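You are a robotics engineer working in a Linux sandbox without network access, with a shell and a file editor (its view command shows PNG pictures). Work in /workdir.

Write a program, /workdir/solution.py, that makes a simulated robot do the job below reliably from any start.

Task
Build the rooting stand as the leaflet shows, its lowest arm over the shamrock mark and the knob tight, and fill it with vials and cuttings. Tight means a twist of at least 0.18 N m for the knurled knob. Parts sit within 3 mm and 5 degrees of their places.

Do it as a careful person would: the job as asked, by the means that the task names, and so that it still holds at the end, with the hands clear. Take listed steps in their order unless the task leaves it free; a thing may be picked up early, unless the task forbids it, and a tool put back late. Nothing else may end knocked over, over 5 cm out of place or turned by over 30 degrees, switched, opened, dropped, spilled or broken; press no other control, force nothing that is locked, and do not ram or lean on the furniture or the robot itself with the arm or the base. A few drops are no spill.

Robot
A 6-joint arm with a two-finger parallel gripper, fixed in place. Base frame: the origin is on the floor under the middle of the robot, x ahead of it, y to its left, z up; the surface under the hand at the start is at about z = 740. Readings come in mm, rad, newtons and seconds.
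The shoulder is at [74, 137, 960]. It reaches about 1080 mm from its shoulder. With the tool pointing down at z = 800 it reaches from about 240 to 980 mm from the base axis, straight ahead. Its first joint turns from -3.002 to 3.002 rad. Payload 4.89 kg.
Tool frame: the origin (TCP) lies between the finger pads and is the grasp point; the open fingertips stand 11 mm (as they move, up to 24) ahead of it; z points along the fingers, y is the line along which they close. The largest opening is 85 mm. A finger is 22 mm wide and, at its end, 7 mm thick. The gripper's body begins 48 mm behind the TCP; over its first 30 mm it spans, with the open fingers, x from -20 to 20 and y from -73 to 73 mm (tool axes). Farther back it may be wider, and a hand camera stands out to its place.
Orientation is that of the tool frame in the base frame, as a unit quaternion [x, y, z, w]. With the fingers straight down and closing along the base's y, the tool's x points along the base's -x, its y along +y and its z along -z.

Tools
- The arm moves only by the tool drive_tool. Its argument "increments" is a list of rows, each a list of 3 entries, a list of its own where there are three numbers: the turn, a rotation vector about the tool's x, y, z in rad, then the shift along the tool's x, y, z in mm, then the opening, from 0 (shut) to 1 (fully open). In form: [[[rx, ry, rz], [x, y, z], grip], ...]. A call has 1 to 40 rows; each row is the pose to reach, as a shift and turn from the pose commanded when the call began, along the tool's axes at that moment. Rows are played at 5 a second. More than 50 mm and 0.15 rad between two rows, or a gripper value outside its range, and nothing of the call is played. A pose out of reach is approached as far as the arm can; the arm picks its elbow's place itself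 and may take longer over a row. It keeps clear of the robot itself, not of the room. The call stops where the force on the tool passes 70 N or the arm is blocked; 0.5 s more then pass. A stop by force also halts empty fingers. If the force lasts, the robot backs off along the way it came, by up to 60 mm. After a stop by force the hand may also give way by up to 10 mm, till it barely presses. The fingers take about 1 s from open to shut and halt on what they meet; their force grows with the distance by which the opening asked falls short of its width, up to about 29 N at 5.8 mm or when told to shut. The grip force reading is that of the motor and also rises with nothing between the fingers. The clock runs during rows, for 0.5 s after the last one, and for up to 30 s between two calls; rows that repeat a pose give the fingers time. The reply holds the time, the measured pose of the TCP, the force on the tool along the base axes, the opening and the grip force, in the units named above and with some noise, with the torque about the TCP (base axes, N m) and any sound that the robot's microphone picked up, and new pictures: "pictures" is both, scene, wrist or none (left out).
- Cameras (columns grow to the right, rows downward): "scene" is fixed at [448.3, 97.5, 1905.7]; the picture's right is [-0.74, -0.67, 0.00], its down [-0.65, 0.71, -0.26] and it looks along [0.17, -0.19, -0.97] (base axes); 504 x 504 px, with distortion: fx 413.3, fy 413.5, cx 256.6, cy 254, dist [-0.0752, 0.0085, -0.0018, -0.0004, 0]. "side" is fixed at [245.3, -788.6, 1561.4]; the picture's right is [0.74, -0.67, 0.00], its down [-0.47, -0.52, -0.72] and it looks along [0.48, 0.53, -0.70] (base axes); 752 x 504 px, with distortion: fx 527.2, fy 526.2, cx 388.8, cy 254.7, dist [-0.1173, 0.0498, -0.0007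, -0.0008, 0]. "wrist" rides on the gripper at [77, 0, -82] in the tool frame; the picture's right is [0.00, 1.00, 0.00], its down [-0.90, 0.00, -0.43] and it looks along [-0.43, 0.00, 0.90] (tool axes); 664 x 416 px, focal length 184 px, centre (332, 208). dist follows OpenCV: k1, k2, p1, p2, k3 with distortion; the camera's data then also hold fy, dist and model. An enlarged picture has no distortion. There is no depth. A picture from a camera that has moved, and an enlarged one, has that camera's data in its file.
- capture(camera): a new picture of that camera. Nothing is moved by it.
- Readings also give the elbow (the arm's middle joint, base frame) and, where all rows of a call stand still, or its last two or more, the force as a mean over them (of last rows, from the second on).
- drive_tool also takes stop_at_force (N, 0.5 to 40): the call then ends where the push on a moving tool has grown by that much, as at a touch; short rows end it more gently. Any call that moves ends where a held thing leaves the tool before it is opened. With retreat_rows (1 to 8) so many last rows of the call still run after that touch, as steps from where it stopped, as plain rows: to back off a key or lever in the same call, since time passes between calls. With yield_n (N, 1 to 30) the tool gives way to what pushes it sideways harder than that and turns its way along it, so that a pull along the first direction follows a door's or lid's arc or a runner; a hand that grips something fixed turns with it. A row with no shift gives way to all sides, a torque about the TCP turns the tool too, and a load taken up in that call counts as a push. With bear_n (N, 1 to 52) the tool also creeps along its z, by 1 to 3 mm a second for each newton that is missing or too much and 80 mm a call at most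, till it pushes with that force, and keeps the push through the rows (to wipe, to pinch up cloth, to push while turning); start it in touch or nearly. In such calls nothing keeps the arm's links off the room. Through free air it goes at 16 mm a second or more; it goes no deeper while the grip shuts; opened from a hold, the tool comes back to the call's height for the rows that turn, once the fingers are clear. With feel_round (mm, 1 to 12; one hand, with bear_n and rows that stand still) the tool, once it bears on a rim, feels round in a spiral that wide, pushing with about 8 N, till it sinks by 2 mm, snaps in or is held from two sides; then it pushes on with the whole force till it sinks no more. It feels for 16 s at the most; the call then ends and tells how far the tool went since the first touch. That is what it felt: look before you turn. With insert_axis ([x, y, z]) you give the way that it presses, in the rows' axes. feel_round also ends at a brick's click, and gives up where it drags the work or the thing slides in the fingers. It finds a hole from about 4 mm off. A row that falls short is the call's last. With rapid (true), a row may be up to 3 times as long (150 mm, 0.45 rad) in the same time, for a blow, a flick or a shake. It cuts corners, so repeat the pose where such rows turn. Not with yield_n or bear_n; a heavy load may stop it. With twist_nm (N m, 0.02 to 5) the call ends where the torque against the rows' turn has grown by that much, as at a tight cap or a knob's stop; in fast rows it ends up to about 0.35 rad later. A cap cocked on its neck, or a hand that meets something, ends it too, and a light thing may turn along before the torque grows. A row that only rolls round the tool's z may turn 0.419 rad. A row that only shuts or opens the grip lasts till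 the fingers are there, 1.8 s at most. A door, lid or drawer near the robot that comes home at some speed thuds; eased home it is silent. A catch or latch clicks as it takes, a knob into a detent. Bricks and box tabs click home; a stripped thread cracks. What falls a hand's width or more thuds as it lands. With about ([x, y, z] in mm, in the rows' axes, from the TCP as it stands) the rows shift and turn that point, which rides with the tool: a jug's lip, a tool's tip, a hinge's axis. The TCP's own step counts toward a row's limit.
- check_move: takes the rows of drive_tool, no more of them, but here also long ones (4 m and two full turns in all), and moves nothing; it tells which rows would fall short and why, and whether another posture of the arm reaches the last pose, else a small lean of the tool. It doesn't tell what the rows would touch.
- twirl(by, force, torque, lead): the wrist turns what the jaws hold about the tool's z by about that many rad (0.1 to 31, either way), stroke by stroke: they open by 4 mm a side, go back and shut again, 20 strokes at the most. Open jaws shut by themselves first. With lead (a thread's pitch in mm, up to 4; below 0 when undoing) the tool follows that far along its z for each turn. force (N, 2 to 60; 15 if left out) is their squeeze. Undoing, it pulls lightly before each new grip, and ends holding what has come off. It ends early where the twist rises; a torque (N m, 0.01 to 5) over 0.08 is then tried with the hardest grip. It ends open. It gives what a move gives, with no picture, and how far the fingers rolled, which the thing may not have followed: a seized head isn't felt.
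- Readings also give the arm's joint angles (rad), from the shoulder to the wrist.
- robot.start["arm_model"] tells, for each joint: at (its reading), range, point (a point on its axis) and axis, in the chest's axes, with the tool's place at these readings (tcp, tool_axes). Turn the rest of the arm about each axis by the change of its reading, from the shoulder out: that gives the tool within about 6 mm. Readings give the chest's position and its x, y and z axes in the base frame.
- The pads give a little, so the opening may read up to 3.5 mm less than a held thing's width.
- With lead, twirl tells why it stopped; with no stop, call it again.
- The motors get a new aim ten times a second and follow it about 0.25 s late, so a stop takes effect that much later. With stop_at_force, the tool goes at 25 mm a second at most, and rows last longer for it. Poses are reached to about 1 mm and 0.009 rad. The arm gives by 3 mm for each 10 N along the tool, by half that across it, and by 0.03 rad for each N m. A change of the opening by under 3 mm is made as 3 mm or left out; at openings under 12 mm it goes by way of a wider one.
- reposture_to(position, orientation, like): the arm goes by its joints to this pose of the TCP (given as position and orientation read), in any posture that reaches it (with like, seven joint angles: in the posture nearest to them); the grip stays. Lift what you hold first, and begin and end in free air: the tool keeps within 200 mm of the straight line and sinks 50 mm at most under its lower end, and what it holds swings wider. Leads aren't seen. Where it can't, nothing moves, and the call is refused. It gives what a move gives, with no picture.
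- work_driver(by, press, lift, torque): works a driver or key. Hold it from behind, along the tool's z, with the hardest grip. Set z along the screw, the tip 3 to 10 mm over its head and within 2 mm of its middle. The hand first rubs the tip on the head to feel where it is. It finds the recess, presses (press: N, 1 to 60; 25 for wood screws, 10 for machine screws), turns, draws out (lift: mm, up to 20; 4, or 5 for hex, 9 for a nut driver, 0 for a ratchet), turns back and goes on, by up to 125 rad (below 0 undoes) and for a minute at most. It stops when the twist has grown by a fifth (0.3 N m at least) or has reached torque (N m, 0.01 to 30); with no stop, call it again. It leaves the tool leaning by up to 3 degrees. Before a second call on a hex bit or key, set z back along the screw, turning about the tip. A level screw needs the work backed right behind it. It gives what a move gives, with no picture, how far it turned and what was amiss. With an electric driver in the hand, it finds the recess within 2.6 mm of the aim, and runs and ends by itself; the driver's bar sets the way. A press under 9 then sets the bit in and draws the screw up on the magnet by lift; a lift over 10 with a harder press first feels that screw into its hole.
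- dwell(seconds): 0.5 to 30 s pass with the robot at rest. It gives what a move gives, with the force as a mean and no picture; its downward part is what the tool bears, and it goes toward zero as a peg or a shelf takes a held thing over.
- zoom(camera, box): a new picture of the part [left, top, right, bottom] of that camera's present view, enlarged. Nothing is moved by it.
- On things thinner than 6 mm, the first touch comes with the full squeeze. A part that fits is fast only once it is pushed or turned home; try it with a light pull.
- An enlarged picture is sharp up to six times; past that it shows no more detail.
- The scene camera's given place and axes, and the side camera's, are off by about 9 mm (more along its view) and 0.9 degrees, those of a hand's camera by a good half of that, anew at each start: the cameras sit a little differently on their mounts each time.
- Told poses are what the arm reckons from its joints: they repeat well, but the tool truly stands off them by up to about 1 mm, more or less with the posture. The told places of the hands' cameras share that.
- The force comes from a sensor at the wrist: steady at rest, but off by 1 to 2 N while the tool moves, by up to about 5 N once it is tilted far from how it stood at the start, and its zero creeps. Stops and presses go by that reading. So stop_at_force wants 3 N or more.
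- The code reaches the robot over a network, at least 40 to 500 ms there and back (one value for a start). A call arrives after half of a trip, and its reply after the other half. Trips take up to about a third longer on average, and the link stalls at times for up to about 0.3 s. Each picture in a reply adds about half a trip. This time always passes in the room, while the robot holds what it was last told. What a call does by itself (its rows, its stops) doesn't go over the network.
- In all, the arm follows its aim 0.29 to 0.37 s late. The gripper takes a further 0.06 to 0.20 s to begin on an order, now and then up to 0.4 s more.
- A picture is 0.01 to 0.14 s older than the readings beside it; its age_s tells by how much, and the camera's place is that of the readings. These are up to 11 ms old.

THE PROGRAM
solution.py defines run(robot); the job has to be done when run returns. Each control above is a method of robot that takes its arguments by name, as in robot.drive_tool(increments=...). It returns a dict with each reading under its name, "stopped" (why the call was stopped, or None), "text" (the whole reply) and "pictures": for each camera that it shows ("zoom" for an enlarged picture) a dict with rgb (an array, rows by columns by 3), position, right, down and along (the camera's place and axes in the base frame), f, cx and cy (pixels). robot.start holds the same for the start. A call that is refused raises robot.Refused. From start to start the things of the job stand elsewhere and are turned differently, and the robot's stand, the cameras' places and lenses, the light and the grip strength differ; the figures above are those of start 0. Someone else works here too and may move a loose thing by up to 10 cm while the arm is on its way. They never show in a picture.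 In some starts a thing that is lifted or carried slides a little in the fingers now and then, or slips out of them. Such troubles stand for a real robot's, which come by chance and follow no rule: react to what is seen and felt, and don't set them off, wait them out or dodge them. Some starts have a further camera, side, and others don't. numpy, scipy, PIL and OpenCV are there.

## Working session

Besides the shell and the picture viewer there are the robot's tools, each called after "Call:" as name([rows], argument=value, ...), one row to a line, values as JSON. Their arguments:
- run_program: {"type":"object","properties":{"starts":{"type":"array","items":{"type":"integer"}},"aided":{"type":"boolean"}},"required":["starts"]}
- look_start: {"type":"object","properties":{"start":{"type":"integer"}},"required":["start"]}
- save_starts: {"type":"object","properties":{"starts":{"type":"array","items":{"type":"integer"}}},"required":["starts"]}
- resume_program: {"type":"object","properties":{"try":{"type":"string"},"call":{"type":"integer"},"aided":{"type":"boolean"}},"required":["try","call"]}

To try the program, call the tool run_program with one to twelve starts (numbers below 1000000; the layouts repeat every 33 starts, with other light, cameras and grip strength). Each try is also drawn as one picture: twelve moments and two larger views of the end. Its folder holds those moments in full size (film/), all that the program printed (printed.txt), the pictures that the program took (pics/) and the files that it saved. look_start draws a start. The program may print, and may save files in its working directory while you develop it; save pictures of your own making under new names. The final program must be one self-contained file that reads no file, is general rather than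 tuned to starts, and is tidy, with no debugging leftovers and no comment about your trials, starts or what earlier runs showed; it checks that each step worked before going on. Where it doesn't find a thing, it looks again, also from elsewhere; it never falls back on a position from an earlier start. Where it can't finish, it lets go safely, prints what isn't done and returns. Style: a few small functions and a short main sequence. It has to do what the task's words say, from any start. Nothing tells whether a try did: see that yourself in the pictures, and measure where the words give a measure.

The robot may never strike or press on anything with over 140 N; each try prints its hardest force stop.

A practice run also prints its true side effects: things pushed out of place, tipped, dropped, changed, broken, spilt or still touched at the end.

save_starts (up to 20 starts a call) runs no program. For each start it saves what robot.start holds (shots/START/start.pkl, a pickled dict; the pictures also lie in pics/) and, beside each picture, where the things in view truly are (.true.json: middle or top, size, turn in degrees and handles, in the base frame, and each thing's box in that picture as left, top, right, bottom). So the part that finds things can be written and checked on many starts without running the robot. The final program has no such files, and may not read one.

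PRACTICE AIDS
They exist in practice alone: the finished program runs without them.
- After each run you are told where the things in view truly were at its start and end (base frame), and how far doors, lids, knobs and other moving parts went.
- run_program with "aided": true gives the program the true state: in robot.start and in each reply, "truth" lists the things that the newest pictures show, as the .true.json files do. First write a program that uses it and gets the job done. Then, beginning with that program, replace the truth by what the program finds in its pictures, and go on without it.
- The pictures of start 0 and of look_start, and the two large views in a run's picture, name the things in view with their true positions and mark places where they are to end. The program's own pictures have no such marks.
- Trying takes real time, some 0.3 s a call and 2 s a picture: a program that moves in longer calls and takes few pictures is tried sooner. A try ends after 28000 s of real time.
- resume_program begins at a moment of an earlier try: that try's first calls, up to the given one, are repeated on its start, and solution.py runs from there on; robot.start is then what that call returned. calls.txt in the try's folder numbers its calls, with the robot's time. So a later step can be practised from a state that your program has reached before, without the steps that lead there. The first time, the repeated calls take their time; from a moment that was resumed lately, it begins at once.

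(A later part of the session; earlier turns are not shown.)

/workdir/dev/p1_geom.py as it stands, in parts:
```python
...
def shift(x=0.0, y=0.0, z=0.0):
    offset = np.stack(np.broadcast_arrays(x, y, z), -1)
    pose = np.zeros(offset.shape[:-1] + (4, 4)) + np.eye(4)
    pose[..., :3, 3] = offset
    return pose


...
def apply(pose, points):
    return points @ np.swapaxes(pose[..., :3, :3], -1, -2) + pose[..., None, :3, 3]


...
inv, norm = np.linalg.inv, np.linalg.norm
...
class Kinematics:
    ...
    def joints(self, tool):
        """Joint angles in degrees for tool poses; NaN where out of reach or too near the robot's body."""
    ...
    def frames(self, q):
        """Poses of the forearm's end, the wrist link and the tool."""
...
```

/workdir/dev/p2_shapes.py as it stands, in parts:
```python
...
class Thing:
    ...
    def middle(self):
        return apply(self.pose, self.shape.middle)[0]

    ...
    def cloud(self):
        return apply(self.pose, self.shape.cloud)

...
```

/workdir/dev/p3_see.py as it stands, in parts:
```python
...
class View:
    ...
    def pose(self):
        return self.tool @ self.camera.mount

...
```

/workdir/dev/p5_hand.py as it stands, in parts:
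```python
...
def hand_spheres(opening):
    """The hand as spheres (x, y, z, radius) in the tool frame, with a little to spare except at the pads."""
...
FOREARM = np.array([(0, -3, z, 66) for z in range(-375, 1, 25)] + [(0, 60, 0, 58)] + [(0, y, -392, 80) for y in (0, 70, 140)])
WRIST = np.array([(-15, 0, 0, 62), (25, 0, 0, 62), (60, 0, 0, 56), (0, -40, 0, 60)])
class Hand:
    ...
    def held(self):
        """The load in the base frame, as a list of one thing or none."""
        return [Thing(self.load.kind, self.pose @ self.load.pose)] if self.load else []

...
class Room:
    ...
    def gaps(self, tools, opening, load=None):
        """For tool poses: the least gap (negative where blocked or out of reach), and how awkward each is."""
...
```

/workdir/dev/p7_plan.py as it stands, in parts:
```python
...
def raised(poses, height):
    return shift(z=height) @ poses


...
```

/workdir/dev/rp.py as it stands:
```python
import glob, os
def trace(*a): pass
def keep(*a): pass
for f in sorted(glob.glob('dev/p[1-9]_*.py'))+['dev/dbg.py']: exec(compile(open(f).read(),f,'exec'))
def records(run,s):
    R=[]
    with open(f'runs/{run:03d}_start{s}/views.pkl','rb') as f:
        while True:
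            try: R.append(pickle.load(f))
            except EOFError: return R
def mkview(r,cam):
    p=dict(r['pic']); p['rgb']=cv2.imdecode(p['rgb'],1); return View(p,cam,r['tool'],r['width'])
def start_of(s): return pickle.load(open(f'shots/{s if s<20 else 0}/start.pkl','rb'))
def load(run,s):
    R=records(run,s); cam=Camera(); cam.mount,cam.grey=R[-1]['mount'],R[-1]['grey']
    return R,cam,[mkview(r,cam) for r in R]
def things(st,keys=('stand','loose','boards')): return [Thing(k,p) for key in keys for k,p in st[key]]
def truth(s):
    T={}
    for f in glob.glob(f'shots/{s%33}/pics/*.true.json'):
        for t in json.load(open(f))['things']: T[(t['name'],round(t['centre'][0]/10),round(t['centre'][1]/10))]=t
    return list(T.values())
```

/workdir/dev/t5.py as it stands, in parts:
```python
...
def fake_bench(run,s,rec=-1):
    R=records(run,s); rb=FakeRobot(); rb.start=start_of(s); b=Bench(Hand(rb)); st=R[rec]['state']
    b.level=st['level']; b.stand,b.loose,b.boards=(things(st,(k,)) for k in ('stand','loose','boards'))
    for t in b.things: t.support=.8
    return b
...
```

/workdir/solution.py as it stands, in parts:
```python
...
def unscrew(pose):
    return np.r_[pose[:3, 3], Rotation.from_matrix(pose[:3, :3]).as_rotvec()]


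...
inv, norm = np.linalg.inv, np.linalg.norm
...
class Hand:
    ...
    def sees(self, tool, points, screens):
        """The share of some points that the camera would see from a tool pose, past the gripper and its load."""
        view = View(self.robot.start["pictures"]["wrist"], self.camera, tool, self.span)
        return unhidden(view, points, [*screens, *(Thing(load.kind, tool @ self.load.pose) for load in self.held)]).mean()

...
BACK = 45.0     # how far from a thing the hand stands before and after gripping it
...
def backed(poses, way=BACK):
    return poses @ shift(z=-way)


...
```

```bash
cd /workdir && cat > dev/t13.py <<'EOF'
exec(open('dev/t5.py').read())
np.set_printoptions(precision=1,suppress=True,linewidth=200)
for s in (3,12,13,8,15):
    R=records(32,s); b=fake_bench(32,s); r=R[-1]; h=b.hand; h.pose=r['tool']; h.width=r['width']; h.load=Thing(*r['load']); h.opening=24.7
    room=b.room()
    print('==',s,h.pose[:3,3],h.pose[:3,2], 'q',h.arm.joints(h.pose), room.gaps(h.pose[None],h.span,h.load), room.gaps(h.pose[None],h.span,None))
    print('load z', h.held[0].cloud[:,2].min(), [ (t.kind,t.middle.round(), round(cKDTree(t.cloud).query(h.held[0].cloud)[0].min())) for t in b.things if norm(t.middle-h.pose[:3,3])<150])
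    print([round(room.gaps(raised(h.pose,dz)[None],h.span,h.load)[0][0]) for dz in range(0,300,20)])
EOF
python3 dev/t13.py
```

```text
== 3 [803.9 565.7 820.7] [-0.1  0.6 -0.8] q [ 20.1  68.2  38.8 114.1  54.1 118.8] (array([17.5]), array([0.1])) (array([17.5]), array([0.1]))
load z 790.3422595052906 []
[18, 14, 13, 15, 16, 17, 17, 13, 4, -2, -2, -99, -99, -99, -99]
== 12 [908.3 -46.3 818.8] [-0.1  0.5 -0.9] q [-19.6  70.1  26.8  78.5  64.   66.8] (array([6.7]), array([0.7])) (array([6.7]), array([0.7]))
load z 783.4513713484027 []
[7, 0, -3, -4, -3, -99, -99, -99, -99, -99, -99, -99, -99, -99, -99]
== 13 [506.  451.5 816.3] [-0.4  0.2 -0.9] q [ 25.2  36.9  90.5 110.3  69.5  11.7] (array([5.7]), array([0.4])) (array([9.5]), array([0.3]))
load z 782.8583017575228 [('foot', array([389., 519., 838.]), 35), ('collar', array([389., 519., 772.]), 73), ('sleeve', array([389., 519., 798.]), 77), ('spacer', array([389., 519., 838.]), 85), ('arm', array([413., 490., 852.]), 45), ('spacer', array([389., 519., 866.]), 99), ('arm', array([418., 543., 880.]), 106), ('vial', array([436., 460., 835.]), 7), ('vial', array([448., 566., 862.]), 98), ('purple', array([436., 461., 888.]), 42), ('low rack', array([576., 350., 757.]), 62)]
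[6, 4, 3, -2, 2, 4, -4, -1, 14, 215, 235, 255, 275, 295, 315]
== 8 [463.  186.7 818. ] [ 0.5 -0.2 -0.9] q [ 17.4  20.1 144.4 190.  108.4 151.9] (array([-4.3]), array([39.5])) (array([13.8]), array([1.1]))
load z 774.8633377219097 [('foot', array([592., 187., 838.]), 43), ('collar', array([592., 188., 772.]), 75), ('sleeve', array([592., 187., 798.]), 67), ('arm', array([555., 188., 824.]), 0), ('spacer', array([592., 187., 838.]), 67), ('arm', array([591., 150., 852.]), 65), ('spacer', array([592., 187., 866.]), 74), ('spacer', array([592., 187., 894.]), 88), ('vial', array([517., 189., 806.]), 1), ('vial', array([590., 113., 834.]), 108), ('spider', array([517., 189., 859.]), 7)]
[-4, -4, -5, -5, -4, -1, 10, 22, 189, 209, 229, 249, 269, 289, 309]
== 15 [752.5  79.  814.2] [-0.3  0.1 -1. ] q [ -5.5  45.8  72.  102.   87.3  69.3] (array([13.8]), array([0.1])) (array([18.6]), array([0.1]))
load z 784.0565305709938 [('foot', array([616., 104., 838.]), 43), ('collar', array([617., 105., 772.]), 85), ('sleeve', array([616., 104., 798.]), 87), ('spacer', array([616., 104., 838.]), 91), ('arm', array([617.,  67., 851.]), 91), ('spacer', array([616., 104., 866.]), 100), ('arm', array([654., 105., 880.]), 53), ('vial', array([618.,  29., 833.]), 116), ('vial', array([692., 105., 862.]), 22), ('spider', array([692., 105., 915.]), 54)]
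[14, 9, 8, 4, 1, 5, 3, -1, 1, 12, 234, 254, 274, 294, 314]
```

```bash
cd /workdir && grep -n "PRESS" runs/032_start*/trace.txt | cut -c1-200; grep -B22 -A8 -m2 "PRESS.*[0-9]" runs/032_start2/trace.txt | cut -c1-330
```

```text
runs/032_start2/trace.txt:787:1943 PRESS  of base, trunk or arm so far: 50 N
runs/032_start2/trace.txt:790:1948 PRESS  of base, trunk or arm so far: 53 N
runs/032_start2/trace.txt:806:1962 PRESS  of base, trunk or arm so far: 53 N
runs/032_start2/trace.txt:809:1963 PRESS  of base, trunk or arm so far: 53 N
runs/032_start2/trace.txt:845:2001 PRESS  of base, trunk or arm so far: 53 N
runs/032_start2/trace.txt:848:2003 PRESS  of base, trunk or arm so far: 53 N
1926 choice purple [531.0, 70.0, 756.0] cost 2.38 grip 1.16 place 0.69 tilt -72 at [17.0, 0.0, 20.0]
1928   play 20 [577.40 121.40 891.90] miss [0.05, -0.26, 0.27] [-0.24, 0.02, 0.18] F [0.5, -1.8, -0.3] T [0.25 0.08 -0.04] w 40.40 0.10 t 1363.80  
1929   play 8 [576.60 124.40 895.10] miss [-0.09, 0.63, -0.81] [0.05, 0.2, 0.15] F [1.0, -2.2, -0.4] T [0.30 0.16 -0.07] w 40.40 0.10 t 1366.10  
1930 view 171
1930 homing 0.95 0.95 [0.39, 0.23, 2.02] []
1930 SETBACK the grip is not free after all
1930 STEP 18 purple 2
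1931 choice purple [532.0, 70.0, 758.0] cost 2.72 grip 1.71 place 0.43 tilt 99 at [-22.0, 0.0, 9.0]
1934   play 20 [603.30 110.40 864.40] miss [-0.84, 1.07, -0.02] [0.25, -0.08, -0.31] F [-0.2, -0.9, -0.5] T [0.08 0.02 -0.04] w 40.40 0.10 t 1372.20  
1935   play 8 [604.50 104.70 861.50] miss [-0.13, -0.77, 0.56] [-0.11, 0.23, 0.17] F [0.8, -0.9, -1.1] T [0.06 0.19 -0.07] w 40.40 0.00 t 1374.50  
1935 view 172
1935 homing 0.92 0.93 [-0.59, -0.76, -3.1] []
1935 SETBACK the grip is not free after all
1935 STEP 18 purple 3
1937 choice purple [531.0, 69.0, 755.0] cost 4.29 grip 1.42 place 0.09 tilt 72 at [-17.0, 0.0, 20.0]
1938   play 9 [575.10 112.70 884.50] miss [-0.01, -0.34, 0.1] [-0.02, 0.17, -0.04] F [0.2, -1.5, -0.5] T [0.19 0.07 -0.03] w 40.40 0.00 t 1378.60  
1939 view 173
1939 homing 0.91 0.91 [0.0, 0.6, 1.06] []
1940   play 6 [535.70 82.60 817.20] miss [-0.35, 0.91, -0.83] [0.2, -0.24, 0.04] F [0.3, -1.6, -0.8] T [0.19 0.07 -0.02] w 40.40 0.20 t 1380.70  
1940 view 174
1940 homing 0.89 0.87 [-0.1, 1.1, 1.93] []
1941   play 3 [532.10 78.30 802.60] miss [0.71, -0.14, 0.38] [-0.09, -0.03, -0.14] F [0.6, -1.3, 0.4] T [0.21 0.11 -0.01] w 40.40 0.10 t 1382.20  
1943 PRESS  of base, trunk or arm so far: 50 N
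1943   play 8 5 [535.20 71.50 777.20] miss [-2.21, 1.42, -3.35] [-0.5, -0.34, -0.08] F [0.3, -1.4, 0.3] T [0.20 0.07 0.00] w 40.40 0.00 t 1384.60  
1943 SHORT 07, 0.0002, 1.0]] | hardest press of base, trunk or arm so far: 50 N
1948 PRESS  of base, trunk or arm so far: 53 N
1948   play 3 [535.40 71.50 777.20] miss [-0.12, 0.16, 0.0] [-0.15, -0.05, 0.02] F [0.2, -1.6, 0.2] T [0.22 0.06 -0.01] w 40.40 0.10 t 1385.90  
1951   play 7 [533.00 80.10 817.30] miss [1.15, -1.3, 3.95] [0.56, 0.36, -0.07] F [0.4, -0.9, 0.0] T [0.13 0.08 -0.03] w 40.40 0.00 t 1388.10  
1951 SHORT 0]] | hardest press of base, trunk or arm so far: 53 N
1951 SETBACK the way was blocked
1951 STEP 18 purple 4
1953 choice purple [531.0, 70.0, 757.0] cost 4.24 grip 1.16 place 0.69 tilt -72 at [17.0, 0.0, 20.0]
1956   play 20 [569.60 109.20 889.50] miss [-0.08, 0.48, 0.28] [0.12, -0.26, 0.1] F [1.3, -1.7, -1.1] T [0.18 0.20 -0.10] w 40.40 0.00 t 1394.50  
1957   play 9 [581.00 121.00 873.00] miss [-0.03, -0.25, -0.13] [-0.11, -0.28, 0.08] F [0.7, -1.9, 0.1] T [0.24 0.11 -0.09] w 40.40 0.10 t 1397.10  
```

```bash
cd /workdir && for s in 6 10 15; do echo == $s; grep -B7 -A2 "way was blocked" runs/032_start$s/trace.txt | cut -c1-420; done; grep -B12 -A3 "stand is not" runs/032_start10/trace.txt | cut -c1-250
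```

```text
== 6
1423   play 3 [675.20 275.50 961.40] miss [0.0, 0.0, 0.0] [-0.0, 0.0, -0.0] F [0.0, 0.0, -0.7] T [0.01 0.03 -0.03] w 30.40 20.60 t 812.30  
1446 tighten [-0.01 0.17 0.23 0.21 0.26] [1.8, 1.0, 7.6] 20.90 [675.7, 275.4, 961.5]
1449   play 3 [675.70 275.40 961.50] miss [0.0, 0.0, 0.0] [0.0, -0.0, 0.11] F [-0.2, 0.1, -0.6] T [0.02 -0.01 0.00] w 46.00 0.10 t 821.20  
1450   play 3 [675.70 275.40 961.50] miss [0.0, 0.0, 0.0] [-0.0, -0.0, 0.0] F [0.2, 0.2, -0.7] T [-0.01 0.05 -0.01] w 46.00 0.10 t 822.70  
1450   play 3 [675.60 275.40 961.50] miss [0.1, -0.01, -0.0] [-0.0, -0.0, 0.0] F [-0.1, 0.2, -0.4] T [-0.01 0.01 -0.01] w 46.00 0.10 t 824.10  
1451   play 7 [675.00 275.20 1002.30] miss [0.17, -0.09, 4.2] [0.02, 0.34, 0.34] F [0.2, 0.2, -0.7] T [0.00 0.04 -0.01] w 46.00 0.10 t 826.40  
1451 SHORT 0]]
1451 SETBACK the way was blocked
1451 STEP 10 knob 1
1452 view 85
== 10
1535   play 3 [673.10 -146.50 955.70] miss [0.0, -0.0, 0.0] [-0.0, 0.0, 0.0] F [-0.2, -0.1, 0.1] T [0.01 -0.01 0.01] w 31.60 23.80 t 860.30  
1583 tighten [0.01 0.10 0.11 0.12 0.14 0.15 0.22 0.23 0.24 0.29] [-2.2, 0.6, 8.3] 24.00 [673.4, -146.7, 954.8]
1587   play 3 [673.40 -146.70 954.80] miss [0.0, 0.0, 0.0] [0.08, 0.08, 0.16] F [-0.2, -0.2, -0.3] T [0.03 -0.02 -0.01] w 45.50 0.00 t 878.20  
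1587   play 3 [673.40 -146.70 954.80] miss [0.0, 0.0, 0.0] [-0.0, 0.0, -0.0] F [0.3, -0.2, -0.2] T [0.03 0.05 0.00] w 45.50 0.00 t 879.70  
1588   play 3 [673.40 -146.70 954.80] miss [0.0, 0.0, 0.0] [-0.0, 0.0, -0.0] F [-0.2, -0.1, -0.3] T [0.00 -0.01 0.00] w 45.50 0.00 t 881.30  
1589   play 7 [673.00 -146.50 995.70] miss [0.35, -0.26, 4.1] [-0.08, -0.09, 0.49] F [-0.2, 0.0, -0.8] T [-0.03 -0.01 0.02] w 45.50 0.20 t 883.60  
1589 SHORT 0]]
1589 SETBACK the way was blocked
1589 STEP 10 knob 1
1589 view 85
== 15
 834   play 3 [959.00 438.50 770.50] miss [-0.05, 0.08, -0.03] [0.0, 0.0, 0.0] F [0.8, -0.2, 2.5] T [0.10 -0.15 0.05] w 35.90 28.30 t 538.80  
 837   play 10 12 [959.20 438.70 813.60] miss [-0.63, -0.06, 1.82] [-0.0, -0.12, 0.15] F [0.4, -1.0, -0.8] T [0.13 -0.03 0.04] w 35.90 28.60 t 541.70  
 838 view 77
 838 load 0.15 0.84 [-3.4, -1.09, -2.03] [0.24, -0.17, -1.89]
 838 put down arm [392.05, 498.23, 739.99] 0.00
 845   play 21 [362.30 545.00 818.00] miss [-1.35, -2.77, -3.49] [0.44, 0.17, -0.03] F [-0.1, 0.3, 0.5] T [-0.03 -0.05 -0.02] w 35.90 28.70 t 547.00  
 845 SHORT 0]]
 845 SETBACK the way was blocked
 845 STEP 8 arm 1
 845 put down arm [392.05, 498.23, 739.99] 0.00
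1867   play 11 [582.50 -241.10 1108.90] miss [-0.21, 0.79, -0.47] [-0.01, 0.26, 0.35] F [0.7, -0.2, -0.2] T [-0.01 0.07 0.07] w 24.90 1.10 t 1207.80  
1868 view 134
1870   play 12 [694.10 -49.30 1121.30] miss [0.64, -0.56, 0.34] [-0.02, -0.16, -0.22] F [0.5, -0.2, -0.6] T [-0.01 0.06 0.01] w 24.90 0.90 t 1211.70  
1871 view 135
1873   play 10 [607.10 -42.40 1111.20] miss [-0.07, -0.12, 0.74] [-0.24, -0.12, -0.08] F [1.1, -0.2, -0.4] T [0.01 0.15 -0.01] w 24.90 0.50 t 1215.10  
1874 view 136
1876   play 10 [575.90 -124.10 1122.60] miss [0.41, 0.63, -0.96] [0.01, 0.11, 0.21] F [0.8, 0.1, -0.7] T [-0.03 0.12 0.04] w 24.90 0.40 t 1218.60  
1876 view 137
1879   play 16 [650.40 -244.00 1121.50] miss [0.93, 0.3, 0.14] [0.02, 0.16, 0.19] F [0.0, -0.4, -0.9] T [0.02 0.01 0.02] w 24.90 1.20 t 1223.10  
1880 view 138
1882   play 11 [636.30 -21.30 1108.90] miss [-0.11, 0.49, -0.36] [-0.01, 0.02, -0.37] F [1.4, -1.2, -0.6] T [0.07 0.14 -0.08] w 24.90 0.70 t 1226.70  
1883 view 139
1893 SETBACK the stand is not to be seen
1893 STEP 16 purple 3
1903   play 20 [636.20 -103.60 1015.60] miss [-0.5, -0.27, 0.59] [-0.2, -0.1, -0.05] F [-0.2, -0.6, -0.8] T [0.12 0.01 -0.01] w 24.90 0.60 t 1242.00  
1906   play 15 [688.00 -230.60 1019.10] miss [0.67, 0.07, 0.49] [0.05, 0.1, -0.09] F [0.9, 0.3, 0.4] T [-0.09 0.09 0.10] w 24.90 0.70 t 1245.90  
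```

```bash
cd /workdir && cat > dev/t14.py <<'EOF'
exec(open('dev/t5.py').read())
np.set_printoptions(precision=1,suppress=True,linewidth=200)
s=2
R=records(32,s); b=fake_bench(32,s,174); r=R[174]; h=b.hand
tool=r['tool']@shift(z=45)
print(tool, h.arm.joints(tool))
room=b.room(); q=h.arm.joints(tool)
for name,frame,part in zip(('fore','wrist','hand'),h.arm.frames(q),(FOREARM,WRIST,hand_spheres(40))):
    c=apply(frame,part[:,:3]); 
    for t in b.things:
        d=cKDTree(t.cloud).query(c)[0]-part[:,3]
        if d.min()<40: print(name,t.kind,t.middle,d.min(),part[d.argmin()])
    print(name,'floor',(c[:,2]-part[:,3]-b.level).min(), frame[:3,3])
for t in b.things: print(t.kind,t.middle)
EOF
python3 dev/t14.py; ls runs/032_start2 runs/032_start2/film; tail -5 runs/032_start2/calls.txt; grep -n "138[0-9]\.[0-9]" runs/032_start2/calls.txt | cut -c1-200; cat runs/032_start2/printed.txt
```

```text
[[ -0.6   0.8  -0.  534.4]
 [  0.8   0.6  -0.2  71.8]
 [ -0.2  -0.2  -1.  773.5]
 [  0.    0.    0.    1. ]] [ -0.5  24.6 124.1 147.1 103.9  51.4]
fore foot [427.2  19.5 837.7] 14.804243111736966 [ 0 -3  0 66]
fore arm [420.9 -17.6 907.9] 31.323893587970716 [ 0 -3  0 66]
fore washer [427.   19.5 918.4] 23.563974860312896 [ 0 -3  0 66]
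fore knob [426.9  19.5 933.9] 3.782140616063984 [ 0 -3  0 66]
fore vial [414.1 -54.4 889.9] 28.169136017127713 [ 0 -3  0 66]
fore purple [439.7  92.9 887.4] 20.029181821586604 [ 0 60  0 58]
fore spider [353.3  32.4 915.1] 26.20300907427803 [ 0 -3  0 66]
fore floor 204.9298514529653 [ 440.4   -3.4 1011.2]
wrist knob [426.9  19.5 933.9] 31.290641087972844 [  0 -40   0  60]
wrist purple [439.7  92.9 887.4] 13.329035827111753 [  0 -40   0  60]
wrist floor 208.21475736114257 [ 441.6  130.6 1011.2]
hand foot [427.2  19.5 837.7] 13.94506262407177 [  8.  -23.5  19.6   3.5]
hand arm [464.2  13.2 823.9] 11.068646089172208 [  0.  -50.  -46.7  16. ]
hand arm [433.   56.1 851.9] 23.65460958318578 [  0.  -58.  -76.7  16. ]
hand arm [390.2  25.8 879.7] 35.296268375895714 [  0.  -58.  -76.7  16. ]
hand vial [501.8   7.5 806. ] 15.017660212386545 [  0.  -50.  -46.7  16. ]
hand vial [439.7  92.9 833.9] 32.791847719098214 [  0.  -58.  -76.7  16. ]
hand spider [501.8   7.6 859.5] 19.913576450092826 [  0.  -50.  -46.7  16. ]
hand purple [439.7  92.9 887.4] 29.88846051403567 [   0.    0. -190.   57.]
hand purple [531.1  69.9 755.9] 6.479658789349179 [ -8.  -23.5  19.6   3.5]
hand floor 5.324131324532118 [534.4  71.8 773.5]
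foot [427.2  19.5 837.7]
collar [427.3  19.5 771.9]
sleeve [427.2  19.5 797.9]
arm [464.2  13.2 823.9]
spacer [427.2  19.5 837.9]
arm [433.   56.1 851.9]
spacer [427.1  19.5 865.9]
arm [390.2  25.8 879.7]
spacer [427.   19.5 893.9]
arm [420.9 -17.6 907.9]
washer [427.   19.5 918.4]
knob [426.9  19.5 933.9]
vial [501.8   7.5 806. ]
vial [439.7  92.9 833.9]
vial [353.4  32.3 861.6]
vial [414.1 -54.4 889.9]
spider [501.8   7.6 859.5]
purple [439.7  92.9 887.4]
spider [353.3  32.4 915.1]
tall rack [ 655.4 -314.5  761.3]
low rack [ 655.1 -209.6  756.1]
purple [531.1  69.9 755.9]
leaflet [904.9  32.  869.1]
runs/032_start2:
calls.txt
film
film.png
pics
printed.txt
solution.py
trace.txt
views.pkl

runs/032_start2/film:
00_0s.png
01_41s.png
02_112s.png
03_163s.png
04_237s.png
05_338s.png
06_524s.png
07_723s.png
08_1031s.png
09_1213s.png
10_1418s.png
11_1588s.png
678 1580.1 s drive_tool
679 1580.2 s zoom
680 1584.2 s drive_tool
681 1584.2 s zoom
682 1588.1 s drive_tool
573:573 1380.7 s drive_tool
574:574 1380.8 s zoom
575:575 1382.2 s drive_tool
576:576 1384.6 s drive_tool
577:577 1385.9 s drive_tool
578:578 1388.1 s drive_tool
0 collar it slipped out
0 collar things are not where they were
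twist 0.28 14
18 purple the grip is not free after all
18 purple the grip is not free after all
18 purple the grip is not free after all
PRESS  of base, trunk or arm so far: 50 N
PRESS  of base, trunk or arm so far: 53 N
18 purple the way was blocked
PRESS  of base, trunk or arm so far: 53 N
stop
PRESS  of base, trunk or arm so far: 53 N
18 purple the fingers are empty
PRESS  of base, trunk or arm so far: 53 N
stop
PRESS  of base, trunk or arm so far: 53 N
The stand is built and filled.
```

```bash
cd /workdir && for s in 3 5 2 10 15; do echo == $s; grep -v "view " runs/032_start$s/trace.txt | grep -B9 "fingers are empty" | grep -v PRESS| sed -e 's/miss.*F \[/F [/' | cut -c1-170; done
```

```text
== 3
1764 homing 0.90 0.91 [-0.5, 0.37, 3.29] []
1765   play 6 [843.40 478.40 818.00] F [-0.2, -1.4, -0.8] T [0.21 -0.08 0.10] w 40.10 0.10 t 1106.40  
1766 homing 0.89 0.89 [-1.01, 0.68, 5.37] []
1767   play 3 [845.30 472.80 806.30] F [-0.1, -1.3, -0.6] T [0.20 -0.04 0.08] w 40.10 0.10 t 1108.50  
1768   play 8 5 [851.70 466.60 777.40] F [-0.7, -1.4, -0.3] T [0.23 -0.12 0.11] w 40.10 0.00 t 1111.00  
1769   play 3 [851.70 466.60 777.40] F [-0.7, -1.3, -0.3] T [0.22 -0.13 0.11] w 24.90 0.10 t 1113.00  
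1770   play 3 [851.70 466.60 777.40] F [-0.7, -1.3, -0.6] T [0.20 -0.14 0.11] w 24.90 0.20 t 1114.60  
1771   play 10 12 [851.10 466.70 821.70] F [-0.2, -0.9, -1.1] T [0.15 -0.07 0.06] w 24.90 0.10 t 1117.60  
1772 load 0.12 0.12 [-1.45, 0.0, -0.67] [-0.0, -0.08, 0.01]
1772 SETBACK the fingers are empty
== 5
1857 homing 0.94 0.95 [0.89, -0.16, 1.9] []
1858   play 6 [394.70 473.40 815.40] F [0.1, 0.0, 0.6] T [-0.01 0.01 0.03] w 40.00 0.10 t 1292.70  
1859 homing 0.85 0.85 [0.84, 0.44, -0.32] []
1859   play 3 [396.80 480.20 798.80] F [0.2, 1.3, 0.1] T [-0.17 0.01 -0.01] w 40.00 0.20 t 1294.40  
1860   play 8 5 [404.50 486.10 770.30] F [0.1, 1.2, 0.1] T [-0.17 0.00 0.00] w 40.00 0.00 t 1296.70  
1861   play 3 [404.50 486.10 770.30] F [0.2, 1.1, 0.3] T [-0.16 0.02 0.00] w 25.30 0.00 t 1298.60 stopped in row 3: the held thing left the tool; the commanded pose is no
1862   play 3 [404.50 486.10 770.40] F [0.4, 0.8, 0.2] T [-0.11 0.05 0.01] w 25.30 0.50 t 1300.00  
1864   play 9 12 [403.90 485.80 815.20] F [-0.4, 0.1, -0.1] T [-0.01 -0.09 -0.01] w 25.30 0.00 t 1302.50  
1864 load 0.04 0.04 [-1.28, -0.01, -0.66] [0.0, -0.02, -0.01]
1864 SETBACK the fingers are empty
== 2
1963   play 3 [536.30 74.10 773.40] F [0.2, -2.6, 0.1] T [0.34 0.04 -0.07] w 24.80 0.70 t 1406.40  
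1965   play 9 12 [536.20 73.90 818.30] F [0.7, -1.7, -0.9] T [0.19 0.12 -0.08] w 24.80 0.90 t 1409.00  
1965 load 0.90 0.90 [0.05, 0.27, 1.05] [-0.1, -0.21, 0.3]
1972   play 27 [403.90 -68.20 1038.80] F [-2.2, 3.2, 4.0] T [-0.54 0.11 -0.46] w 24.00 0.00 t 1415.70  
1973   play 6 [430.00 -109.90 1005.10] F [-1.3, 3.3, 3.5] T [-0.48 0.11 -0.39] w 24.00 0.20 t 1417.90  
1975   play 7 [356.60 -58.20 1005.80] F [-1.3, 2.6, 4.3] T [-0.54 0.17 -0.33] w 24.00 0.10 t 1420.30  
1977 stand 0.74 [0.27, 0.68, 0.07] 0.05
1977 host 0.70 [0.63, -0.12, -0.28] [-0.05, -0.01, -0.0]
1977 load 0.00 0.00 [0.0, -0.0, 0.0] [0.0, 0.0, -0.0]
1977 SETBACK the fingers are empty
== 10
1823 homing 0.94 0.94 [-0.39, -0.1, 1.94] []
1824   play 6 [656.60 -293.40 817.40] F [0.8, 0.2, 0.1] T [-0.05 0.12 0.00] w 40.30 0.10 t 1144.60  
1824 homing 0.89 0.90 [-0.55, -0.14, 2.83] []
1825   play 3 [662.90 -297.50 804.70] F [0.1, -0.1, 0.1] T [-0.04 0.04 0.03] w 40.30 0.00 t 1146.60  
1826   play 8 5 [671.80 -297.80 775.50] F [-0.1, -0.1, 0.0] T [-0.01 0.00 0.03] w 40.30 0.00 t 1149.10  
1827   play 3 [671.80 -297.70 775.40] F [0.1, 0.0, -0.2] T [-0.04 0.01 0.03] w 24.90 0.30 t 1151.00  
1828   play 3 [671.90 -297.70 775.40] F [0.2, -0.3, 0.0] T [0.01 0.03 0.04] w 24.90 0.60 t 1152.50  
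1830   play 10 12 [671.40 -297.50 819.80] F [0.7, -0.2, -0.4] T [0.00 0.11 0.00] w 24.40 0.20 t 1155.50  
1830 load 0.12 0.26 [-3.7, -1.37, 1.33] [1.59, -11.45, -3.03]
1830 SETBACK the fingers are empty
== 15
1833 homing 0.94 0.93 [-0.15, 0.4, -0.45] []
1834   play 6 [354.20 -80.20 812.00] F [0.6, 0.4, 0.8] T [0.01 0.03 0.03] w 40.10 0.00 t 1186.50  
1835 homing 0.91 0.88 [-0.65, -0.78, 1.2] []
1835   play 3 [348.20 -76.80 801.70] F [0.7, 0.5, 0.8] T [0.00 0.03 0.03] w 40.10 0.20 t 1188.10  
1836   play 8 5 [337.00 -66.30 775.30] F [0.6, 0.1, 0.6] T [0.04 0.04 0.04] w 40.10 0.10 t 1190.50  
1837   play 3 [337.10 -66.20 775.50] F [0.4, 0.1, 0.8] T [0.04 0.00 0.03] w 25.30 0.10 t 1192.30 stopped in row 3: the held thing left the tool; the commanded pose is now
1838   play 3 [337.20 -66.30 775.60] F [0.7, 0.2, 0.8] T [0.04 0.04 0.04] w 25.30 0.10 t 1193.70  
1839   play 10 12 [336.90 -66.10 820.30] F [0.3, 1.1, -0.2] T [-0.03 0.04 0.04] w 25.30 0.00 t 1196.50  
1840 load 0.00 0.00 [0.0, -0.0, 0.0] [-0.0, 0.0, 0.0]
1840 SETBACK the fingers are empty
```

```bash
cd /workdir && cat runs/032_start*/printed.txt | grep -v "PRESS\|twist\|^stop" | sed -e 's/^[0-9]* //' | sort | uniq -c | sort -rn; grep -h "^ *[0-9]* load" runs/032_start*/trace.txt | awk '{print $3, $4}' | sort -n | head -40 | tr '\n' ';'
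```

```text
     48 spider there is no free way
     11 purple there is no free way
      7 The stand is built and filled.
      5 purple the grip is not free after all
      4 purple the fingers are empty
      4 arm it slipped out
      3 Stopped, as spider: there is no free way. Not done: spider, purple.
      2 knob the way was blocked
      1 spider things are not where they were
      1 spider the grip is not free after all
      1 spider the fingers are empty
      1 purple things are not where they were
      1 purple the way was blocked
      1 purple the stand is not to be seen
      1 collar things are not where they were
      1 collar it slipped out
      1 arm the way was blocked
      1 Stopped, as spider: there is no free way. Not done: spider, purple, spider, purple.
      1 Stopped, as purple: there is no free way. Not done: purple.
0.00 0.00;0.00 0.00;0.00 0.43;0.01 0.38;0.04 0.04;0.12 0.12;0.12 0.26;0.15 0.84;0.23 0.23;0.24 0.24;0.25 0.41;0.28 0.28;0.29 0.29;0.29 0.29;0.34 0.34;0.37 0.37;0.42 0.42;0.44 0.44;0.45 0.45;0.46 0.46;0.47 0.47;0.48 0.48;0.50 0.50;0.50 0.50;0.50 0.92;0.51 0.51;0.51 0.67;0.52 0.52;0.52 0.66;0.55 0.55;0.56 0.56;0.56 0.93;0.57 0.57;0.57 0.57;0.57 0.57;0.58 0.58;0.59 0.59;0.59 0.59;0.59 0.59;0.59 0.59;
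```

```bash
cd /workdir && cat dev/show.py dev/dbg.py; for s in 3 5 10 15; do echo == $s; grep -B14 "fingers are empty" runs/032_start$s/trace.txt | grep "view\|choice\|homing" | cut -c1-170; grep -A30 "fingers are empty" runs/032_start$s/trace.txt | grep "map\|choice" | head -2| cut -c1-400; done
```

```text
exec(open('dev/rp.py').read())
def show(run,s,n,R=None,reach=1.5):
    R=R or records(run,s); r=R[n]; cam=Camera(); cam.mount,cam.grey=r['mount'],r['grey']; v=mkview(r,cam)
    T=things(r['state'])+([Thing(r['load'][0],r['tool']@r['load'][1])] if r['load'] else [])
    im=overlay(v,[t for t in T if t.kind!='leaflet'],reach,1,T); cv2.putText(im,f'{s}:{n}',(5,20),0,.7,(255,255,0),2); return im
if sys.argv[0].endswith('show.py'):
    ims=[]; C={}
    for a in sys.argv[2:]:
        s,ns=a.split(':'); R=records(int(sys.argv[1]),int(s)); ims+=[show(0,s,int(n),R) for n in ns.split(',')]
    sheet(ims,'pics/a.png',3 if len(ims)!=4 else 2)
import pickle, time, sys, json
from PIL import Image
def overlay(view, things, reach=1.5, scale=2, others=(), crop=None, edges=True):
    im=cv2.resize(view.rgb,None,fx=scale,fy=scale,interpolation=cv2.INTER_CUBIC); allp=[]
    def dot(p,c,r=1): cv2.circle(im,tuple(np.round(((p+.5)*scale-.5)*8).astype(int).tolist()),int(r*8),c,-1,cv2.LINE_AA,3)
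    for t in things:
        P,N,off,sure,pix=measure(t,view,[o for o in others if o is not t],reach)
        if not len(P): continue
        a=view.project(P)[0]; b=view.project(P+off[:,None]*N)[0]; allp.append(a)
        for u,v,s in zip(a,b,sure):
            if edges and s>.3: dot(v,(0,255,255),.8)
            dot(u,(255,0,0) if s>.3 else (255,0,255),.8)
        if not edges: cv2.putText(im,'%s %.2f'%(t.kind,t.support),tuple((a.mean(0)*scale).astype(int).tolist()),0,.45,(255,255,0),1,cv2.LINE_AA)
    if crop is not None and allp:
        a=np.vstack(allp)*scale; lo=np.maximum(a.min(0)-crop,0).astype(int); hi=(a.max(0)+crop).astype(int); im=im[lo[1]:hi[1],lo[0]:hi[0]]
    return im
def sheet(ims,out,cols=3,maxw=2000):
    h=max(i.shape[0] for i in ims); w=max(i.shape[1] for i in ims)
    M=np.zeros((h*((len(ims)+cols-1)//cols),w*cols,3),np.uint8)
    for k,i in enumerate(ims): M[k//cols*h:k//cols*h+i.shape[0],k%cols*w:k%cols*w+i.shape[1]]=i
    im=Image.fromarray(M)
    if im.width>maxw: im=im.resize((maxw,int(im.height*maxw/im.width)),Image.LANCZOS)
    im.save(out)
def scatter(sets,title='',size=480):
    im=np.full((size,size,3),255,np.uint8); A=np.vstack([np.c_[x,y] for x,y,c,r in sets]); A=A[~np.isnan(A).any(1)]; lo,hi=A.min(0),A.max(0)
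    for k in range(2):
        st=10**np.floor(np.log10((hi[k]-lo[k])/2+1e-9)); st*=5 if (hi[k]-lo[k])/st>14 else 1
        for g in np.arange(np.ceil(lo[k]/st)*st,hi[k],st):
            u=int(20+(g-lo[k])/(hi[k]-lo[k])*(size-40))
            if k==0: cv2.line(im,(u,0),(u,size),(225,225,225)); cv2.putText(im,'%g'%g,(u-10,size-4),0,.35,(0,0,0))
            else: cv2.line(im,(0,size-u),(size,size-u),(225,225,225)); cv2.putText(im,'%g'%g,(0,size-u),0,.35,(0,0,0))
    for x,y,c,r in sets:
        for p in (np.c_[x,y]-lo)/(hi-lo)*(size-40)+20:
            if not np.isnan(p).any(): cv2.circle(im,(int(p[0]),size-int(p[1])),r,c,-1)
    cv2.putText(im,title,(40,14),0,.5,(0,0,0)); return im
== 3
1764 view 121
1764 homing 0.90 0.91 [-0.5, 0.37, 3.29] []
1766 view 122
1766 homing 0.89 0.89 [-1.01, 0.68, 5.37] []
1772 view 123
1787 map [[tall rack [650.0, 276.0, 762.0] 0.89] [purple [655.0, 383.0, 773.0] 0.76] [spider [801.0, 585.0, 756.0] 0.87] [purple [857.0, 467.0, 756.0] 0.86]]
1788 choice purple [857.0, 467.0, 756.0] cost 3.46 grip 1.22 place 0.16 tilt 81 at [-17.0, 0.0, 17.0]
== 5
1854 choice purple [404.0, 489.0, 754.0] cost 1.51 grip 1.16 place 0.10 tilt -72 at [17.0, 0.0, 20.0]
1857 view 159
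1857 homing 0.94 0.95 [0.89, -0.16, 1.9] []
1859 view 160
1859 homing 0.85 0.85 [0.84, 0.44, -0.32] []
1864 view 161
1879 map [[foot [356.0, 612.0, 837.0] 0.78] [collar [356.0, 612.0, 772.0] 0.00] [sleeve [356.0, 612.0, 798.0] 0.00] [arm [330.0, 585.0, 823.0] 0.93] [spacer [356.0, 612.0, 838.0] 0.00] [arm [383.0, 585.0, 851.0] 0.88] [spacer [356.0, 612.0, 866.0] 0.00] [arm [383.0, 638.0, 880.0] 0.85] [spacer [356.0, 611.0, 894.0] 0.00] [arm [330.0, 638.0, 908.0] 0.86] [washer [356.0, 611.0, 918.0] 0.00] [knob [3
1880 choice purple [403.0, 489.0, 755.0] cost 2.10 grip 1.33 place 0.40 tilt 63 at [-13.0, 0.0, 23.0]
== 10
1823 view 121
1823 homing 0.94 0.94 [-0.39, -0.1, 1.94] []
1824 view 122
1824 homing 0.89 0.90 [-0.55, -0.14, 2.83] []
1830 view 123
1841 map [[foot [673.0, -147.0, 839.0] 0.64] [collar [672.0, -147.0, 773.0] 0.00] [sleeve [672.0, -147.0, 799.0] 0.00] [arm [637.0, -157.0, 825.0] 0.93] [spacer [673.0, -147.0, 839.0] 0.00] [arm [683.0, -183.0, 853.0] 0.90] [spacer [673.0, -147.0, 867.0] 0.00] [arm [709.0, -136.0, 880.0] 0.94] [spacer [673.0, -146.0, 895.0] 0.00] [arm [663.0, -110.0, 909.0] 0.85] [washer [673.0, -146.0, 919.0] 0.0
1842 choice purple [673.0, -300.0, 757.0] cost 2.10 grip 1.12 place 0.10 tilt 72 at [-14.0, 0.0, 20.0]
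== 15
1831 choice spider [325.0, -60.0, 755.0] cost 2.66 grip 1.71 place 0.51 tilt 99 at [-22.0, 0.0, 9.0]
1833 view 142
1833 homing 0.94 0.93 [-0.15, 0.4, -0.45] []
1835 view 143
1835 homing 0.91 0.88 [-0.65, -0.78, 1.2] []
1840 view 144
1850 map [[spider [324.0, -60.0, 755.0] 0.85]]
1851 choice spider [324.0, -60.0, 755.0] cost 4.61 grip 1.97 place 2.24 tilt -99 at [22.0, 0.0, 9.0]
```

```bash
cd /workdir && python3 dev/show.py 32 3:121,122,123 5:159,160,161 15:142,143,144
```

```text
(no output)
```

View /workdir/pics/a.png

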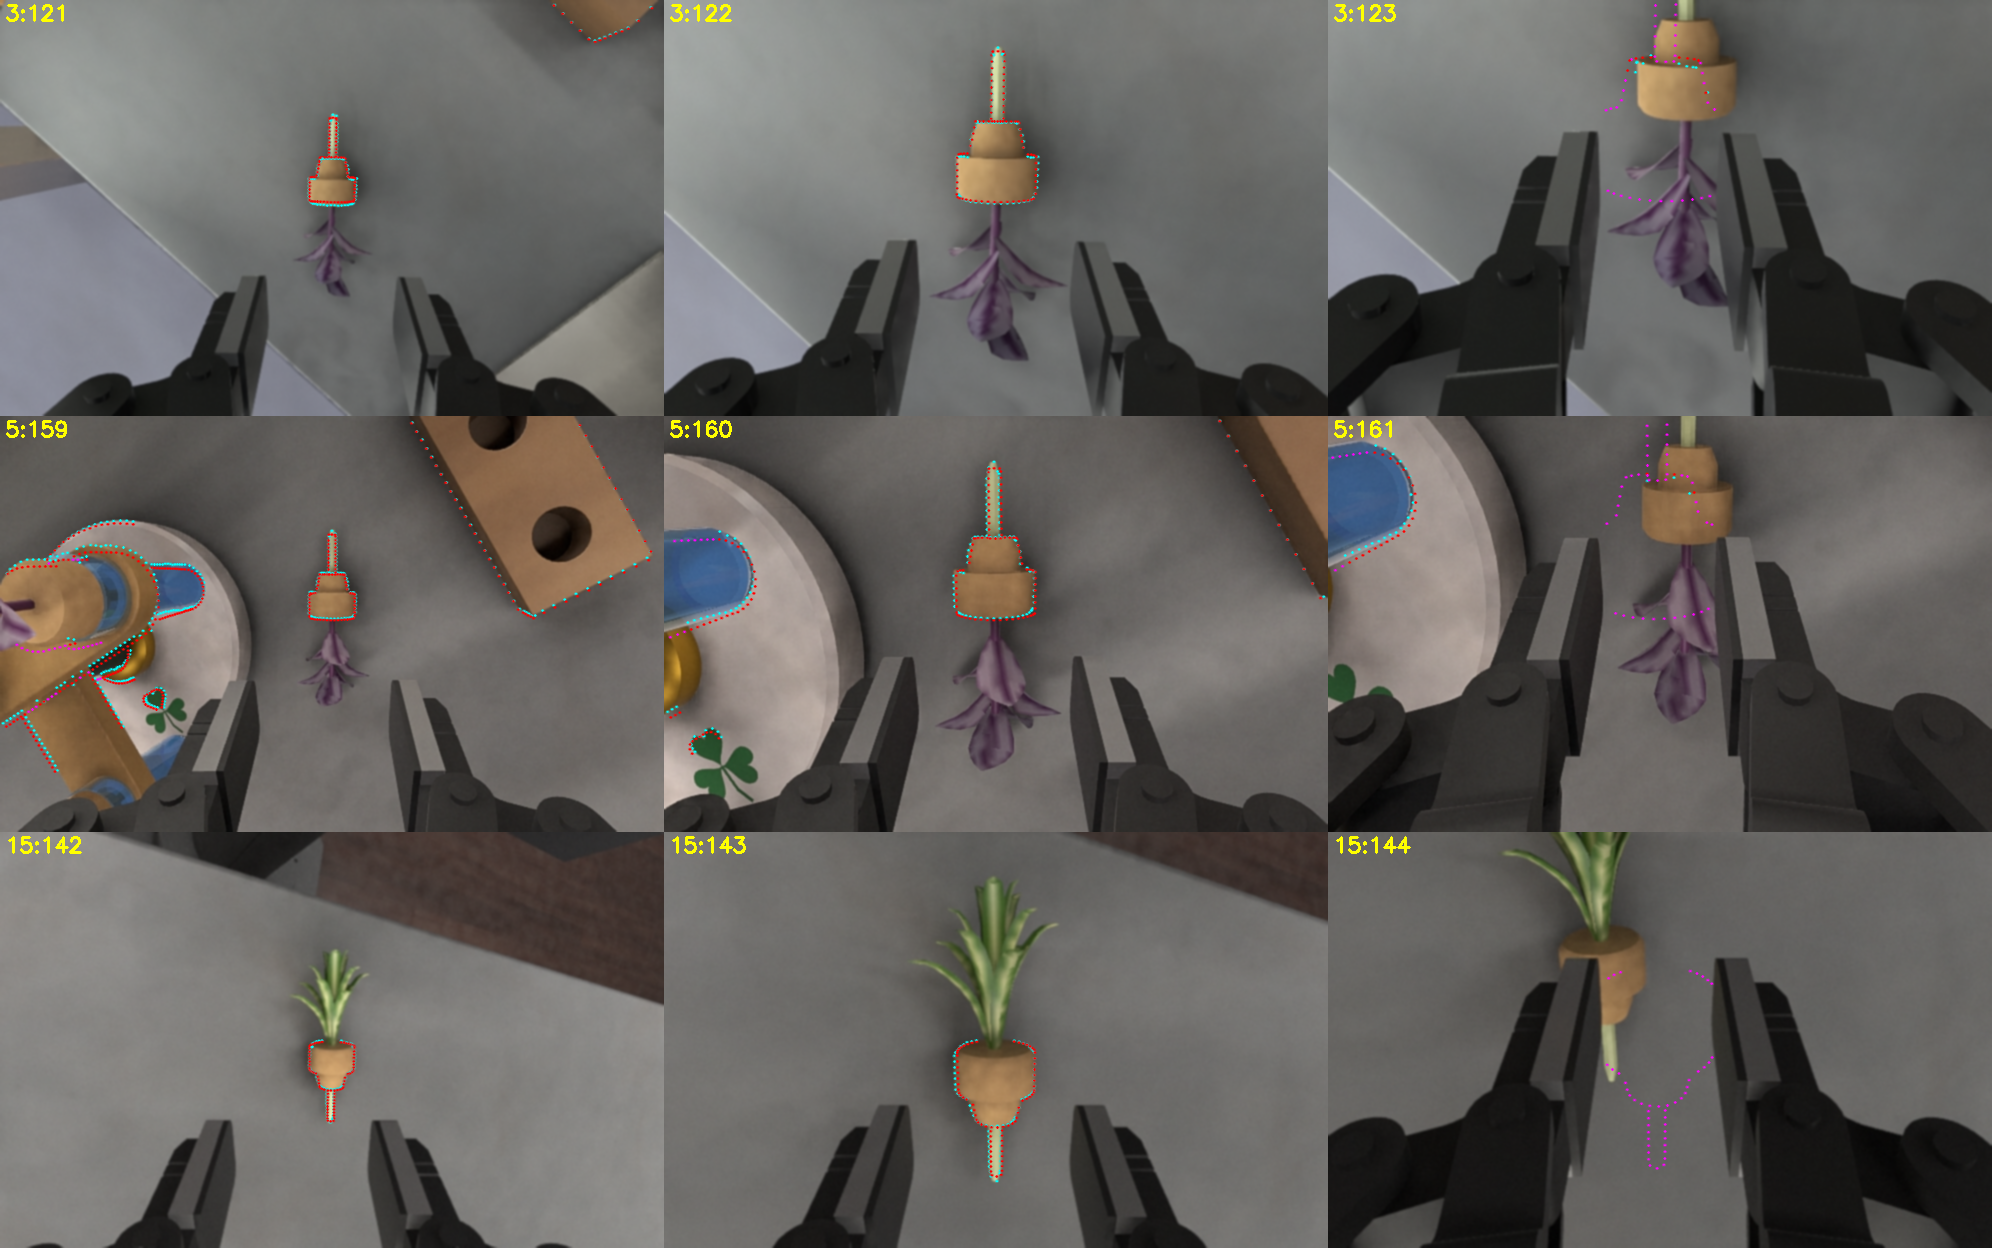

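```bash
cd /workdir && diff runs/032_start3/solution.py solution.py | head; cat > dev/t15.py <<'EOF'
exec(open('dev/t5.py').read())
np.set_printoptions(precision=1,suppress=True,linewidth=200)
for s,n in ((3,121),(5,159),(15,142),(10,121)):
    R=records(32,s); print(s, unscrew(inv(R[n+1]['tool'])@R[n]['tool']))
    b=fake_bench(32,s,n); t=min(b.loose,key=lambda t:norm(t.middle-R[n+1]['tool'][:3,3])); h=b.hand; h.opening=40; h.camera.mount=R[n]['mount']
    tool=R[n+1]['tool']@shift(z=45)
    for rise, back in ((80, 0), (50, 40), (0, 80), (0, 40)):
        P=[raised(backed(tool, BACK + back) @ shift(0, side), rise) for side in (-90, -50, -15, 15, 50, 90)]
        print(rise,back,np.array([h.sees(p,t.cloud[::10],set(b.things)-{t}) for p in P])*100, b.room().gaps(np.array(P),40)[0])
EOF
python3 dev/t15.py; python3 - <<'EOF'
import json,glob
for s in range(20):
    T={}
    for f in glob.glob(f'/workdir/shots/{s}/pics/*.true.json'):
        for t in json.load(open(f))['things']:
            if 'cutting' in t['name'] or 'spider' in t['name'] or 'purple' in t['name']: T[(t['name'],round(t['centre'][0]/10))]=t
    print(s,[(k[0][:6],round(t['centre'][2],1)) for k,t in T.items()])
EOF
```

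```text
3 [ 21.5  -0.9 -72.7   0.   -0.1  -0. ]
80 0 [100.   69.8  86.1 100.   79.9  79.6] [-99.  -99.  -99.   34.9  16.7   8.1]
50 40 [100.   86.7  98.1 100.   88.3  98.5] [-99.  -99.  -99.   23.8   7.7   5.1]
0 80 [100.   95.4 100.  100.   96.9 100. ] [-99.  -99.  -99.   10.6  -6.5  -2.5]
0 40 [94.4 62.7 96.3 94.1 62.3 96. ] [-99.  -99.  -99.   20.2  -3.8 -14.1]
5 [ 19.2  -1.5 -74.    0.    0.   -0. ]
80 0 [100.   75.9  86.7 100.   88.   77.5] [  0.3   0.5  16.5  36.8  62.7 108. ]
50 40 [100.   92.6  99.1 100.   92.9  98.5] [  7.9  11.8  38.9  51.8  76.1 115.7]
0 80 [100. 100. 100. 100. 100. 100.] [ 15.7  28.4  44.8  60.7  86.4 103.4]
0 40 [100.   69.1  96.3  97.5  68.8  98.1] [-6.3 12.2 29.3 48.3 73.8 65.7]
15 [ 26.5 -18.7 -72.5  -0.   -0.1  -0. ]
80 0 [ 98.5 100.  100.   98.5  99.7 100. ] [ 84.6 100.3 114.  125.8 139.5 155.2]
50 40 [100. 100. 100. 100. 100. 100.] [ 89.6 105.3 119.  130.8 144.5 160.1]
0 80 [100. 100. 100. 100. 100. 100.] [ 74.6  90.3 104.  115.7 129.5 145.1]
0 40 [100.   98.8 100.  100.   98.8 100. ] [ 39.6  55.3  69.   80.8  94.5 110.1]
10 [ 21.1  -0.9 -73.8  -0.   -0.   -0. ]
80 0 [65.1 84.3 99.4 82.7 63.6 96.6] [-12.6   6.8  36.7  65.4  84.6 145.8]
50 40 [90.1 90.1 99.4 95.7 82.7 98.8] [ -7.7  10.8  36.8  63.5  93.9 153.7]
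0 80 [98.8 94.4 99.4 99.4 95.7 99.4] [ -8.8   0.7  26.6  53.3  86.6 141.7]
0 40 [88.6 62.3 97.8 93.8 60.8 94.8] [-13.7  -9.1  15.6  43.2  66.1  90.1]
0 [('spider', 753.0), ('purple', 754.0)]
1 [('spider', 754.0), ('purple', 770.0)]
2 [('spider', 753.0), ('purple', 753.0)]
3 [('spider', 753.0), ('purple', 770.0)]
4 [('spider', 757.0), ('purple', 770.0)]
5 [('spider', 755.0), ('purple', 757.0)]
6 [('spider', 754.0), ('purple', 757.0)]
7 [('spider', 753.0), ('purple', 757.0)]
8 [('spider', 754.0), ('purple', 753.0)]
9 [('spider', 757.0), ('purple', 757.0)]
10 [('spider', 753.0), ('purple', 757.0)]
11 [('spider', 756.0), ('purple', 753.0)]
12 [('spider', 753.0), ('purple', 756.0)]
13 [('spider', 753.0), ('purple', 757.0)]
14 [('spider', 773.0), ('purple', 757.0)]
15 [('spider', 753.0), ('purple', 756.0)]
16 [('spider', 753.0), ('purple', 757.0)]
17 [('spider', 756.0), ('purple', 757.0)]
18 [('spider', 754.0), ('purple', 753.0)]
19 [('spider', 753.0), ('purple', 757.0)]
```

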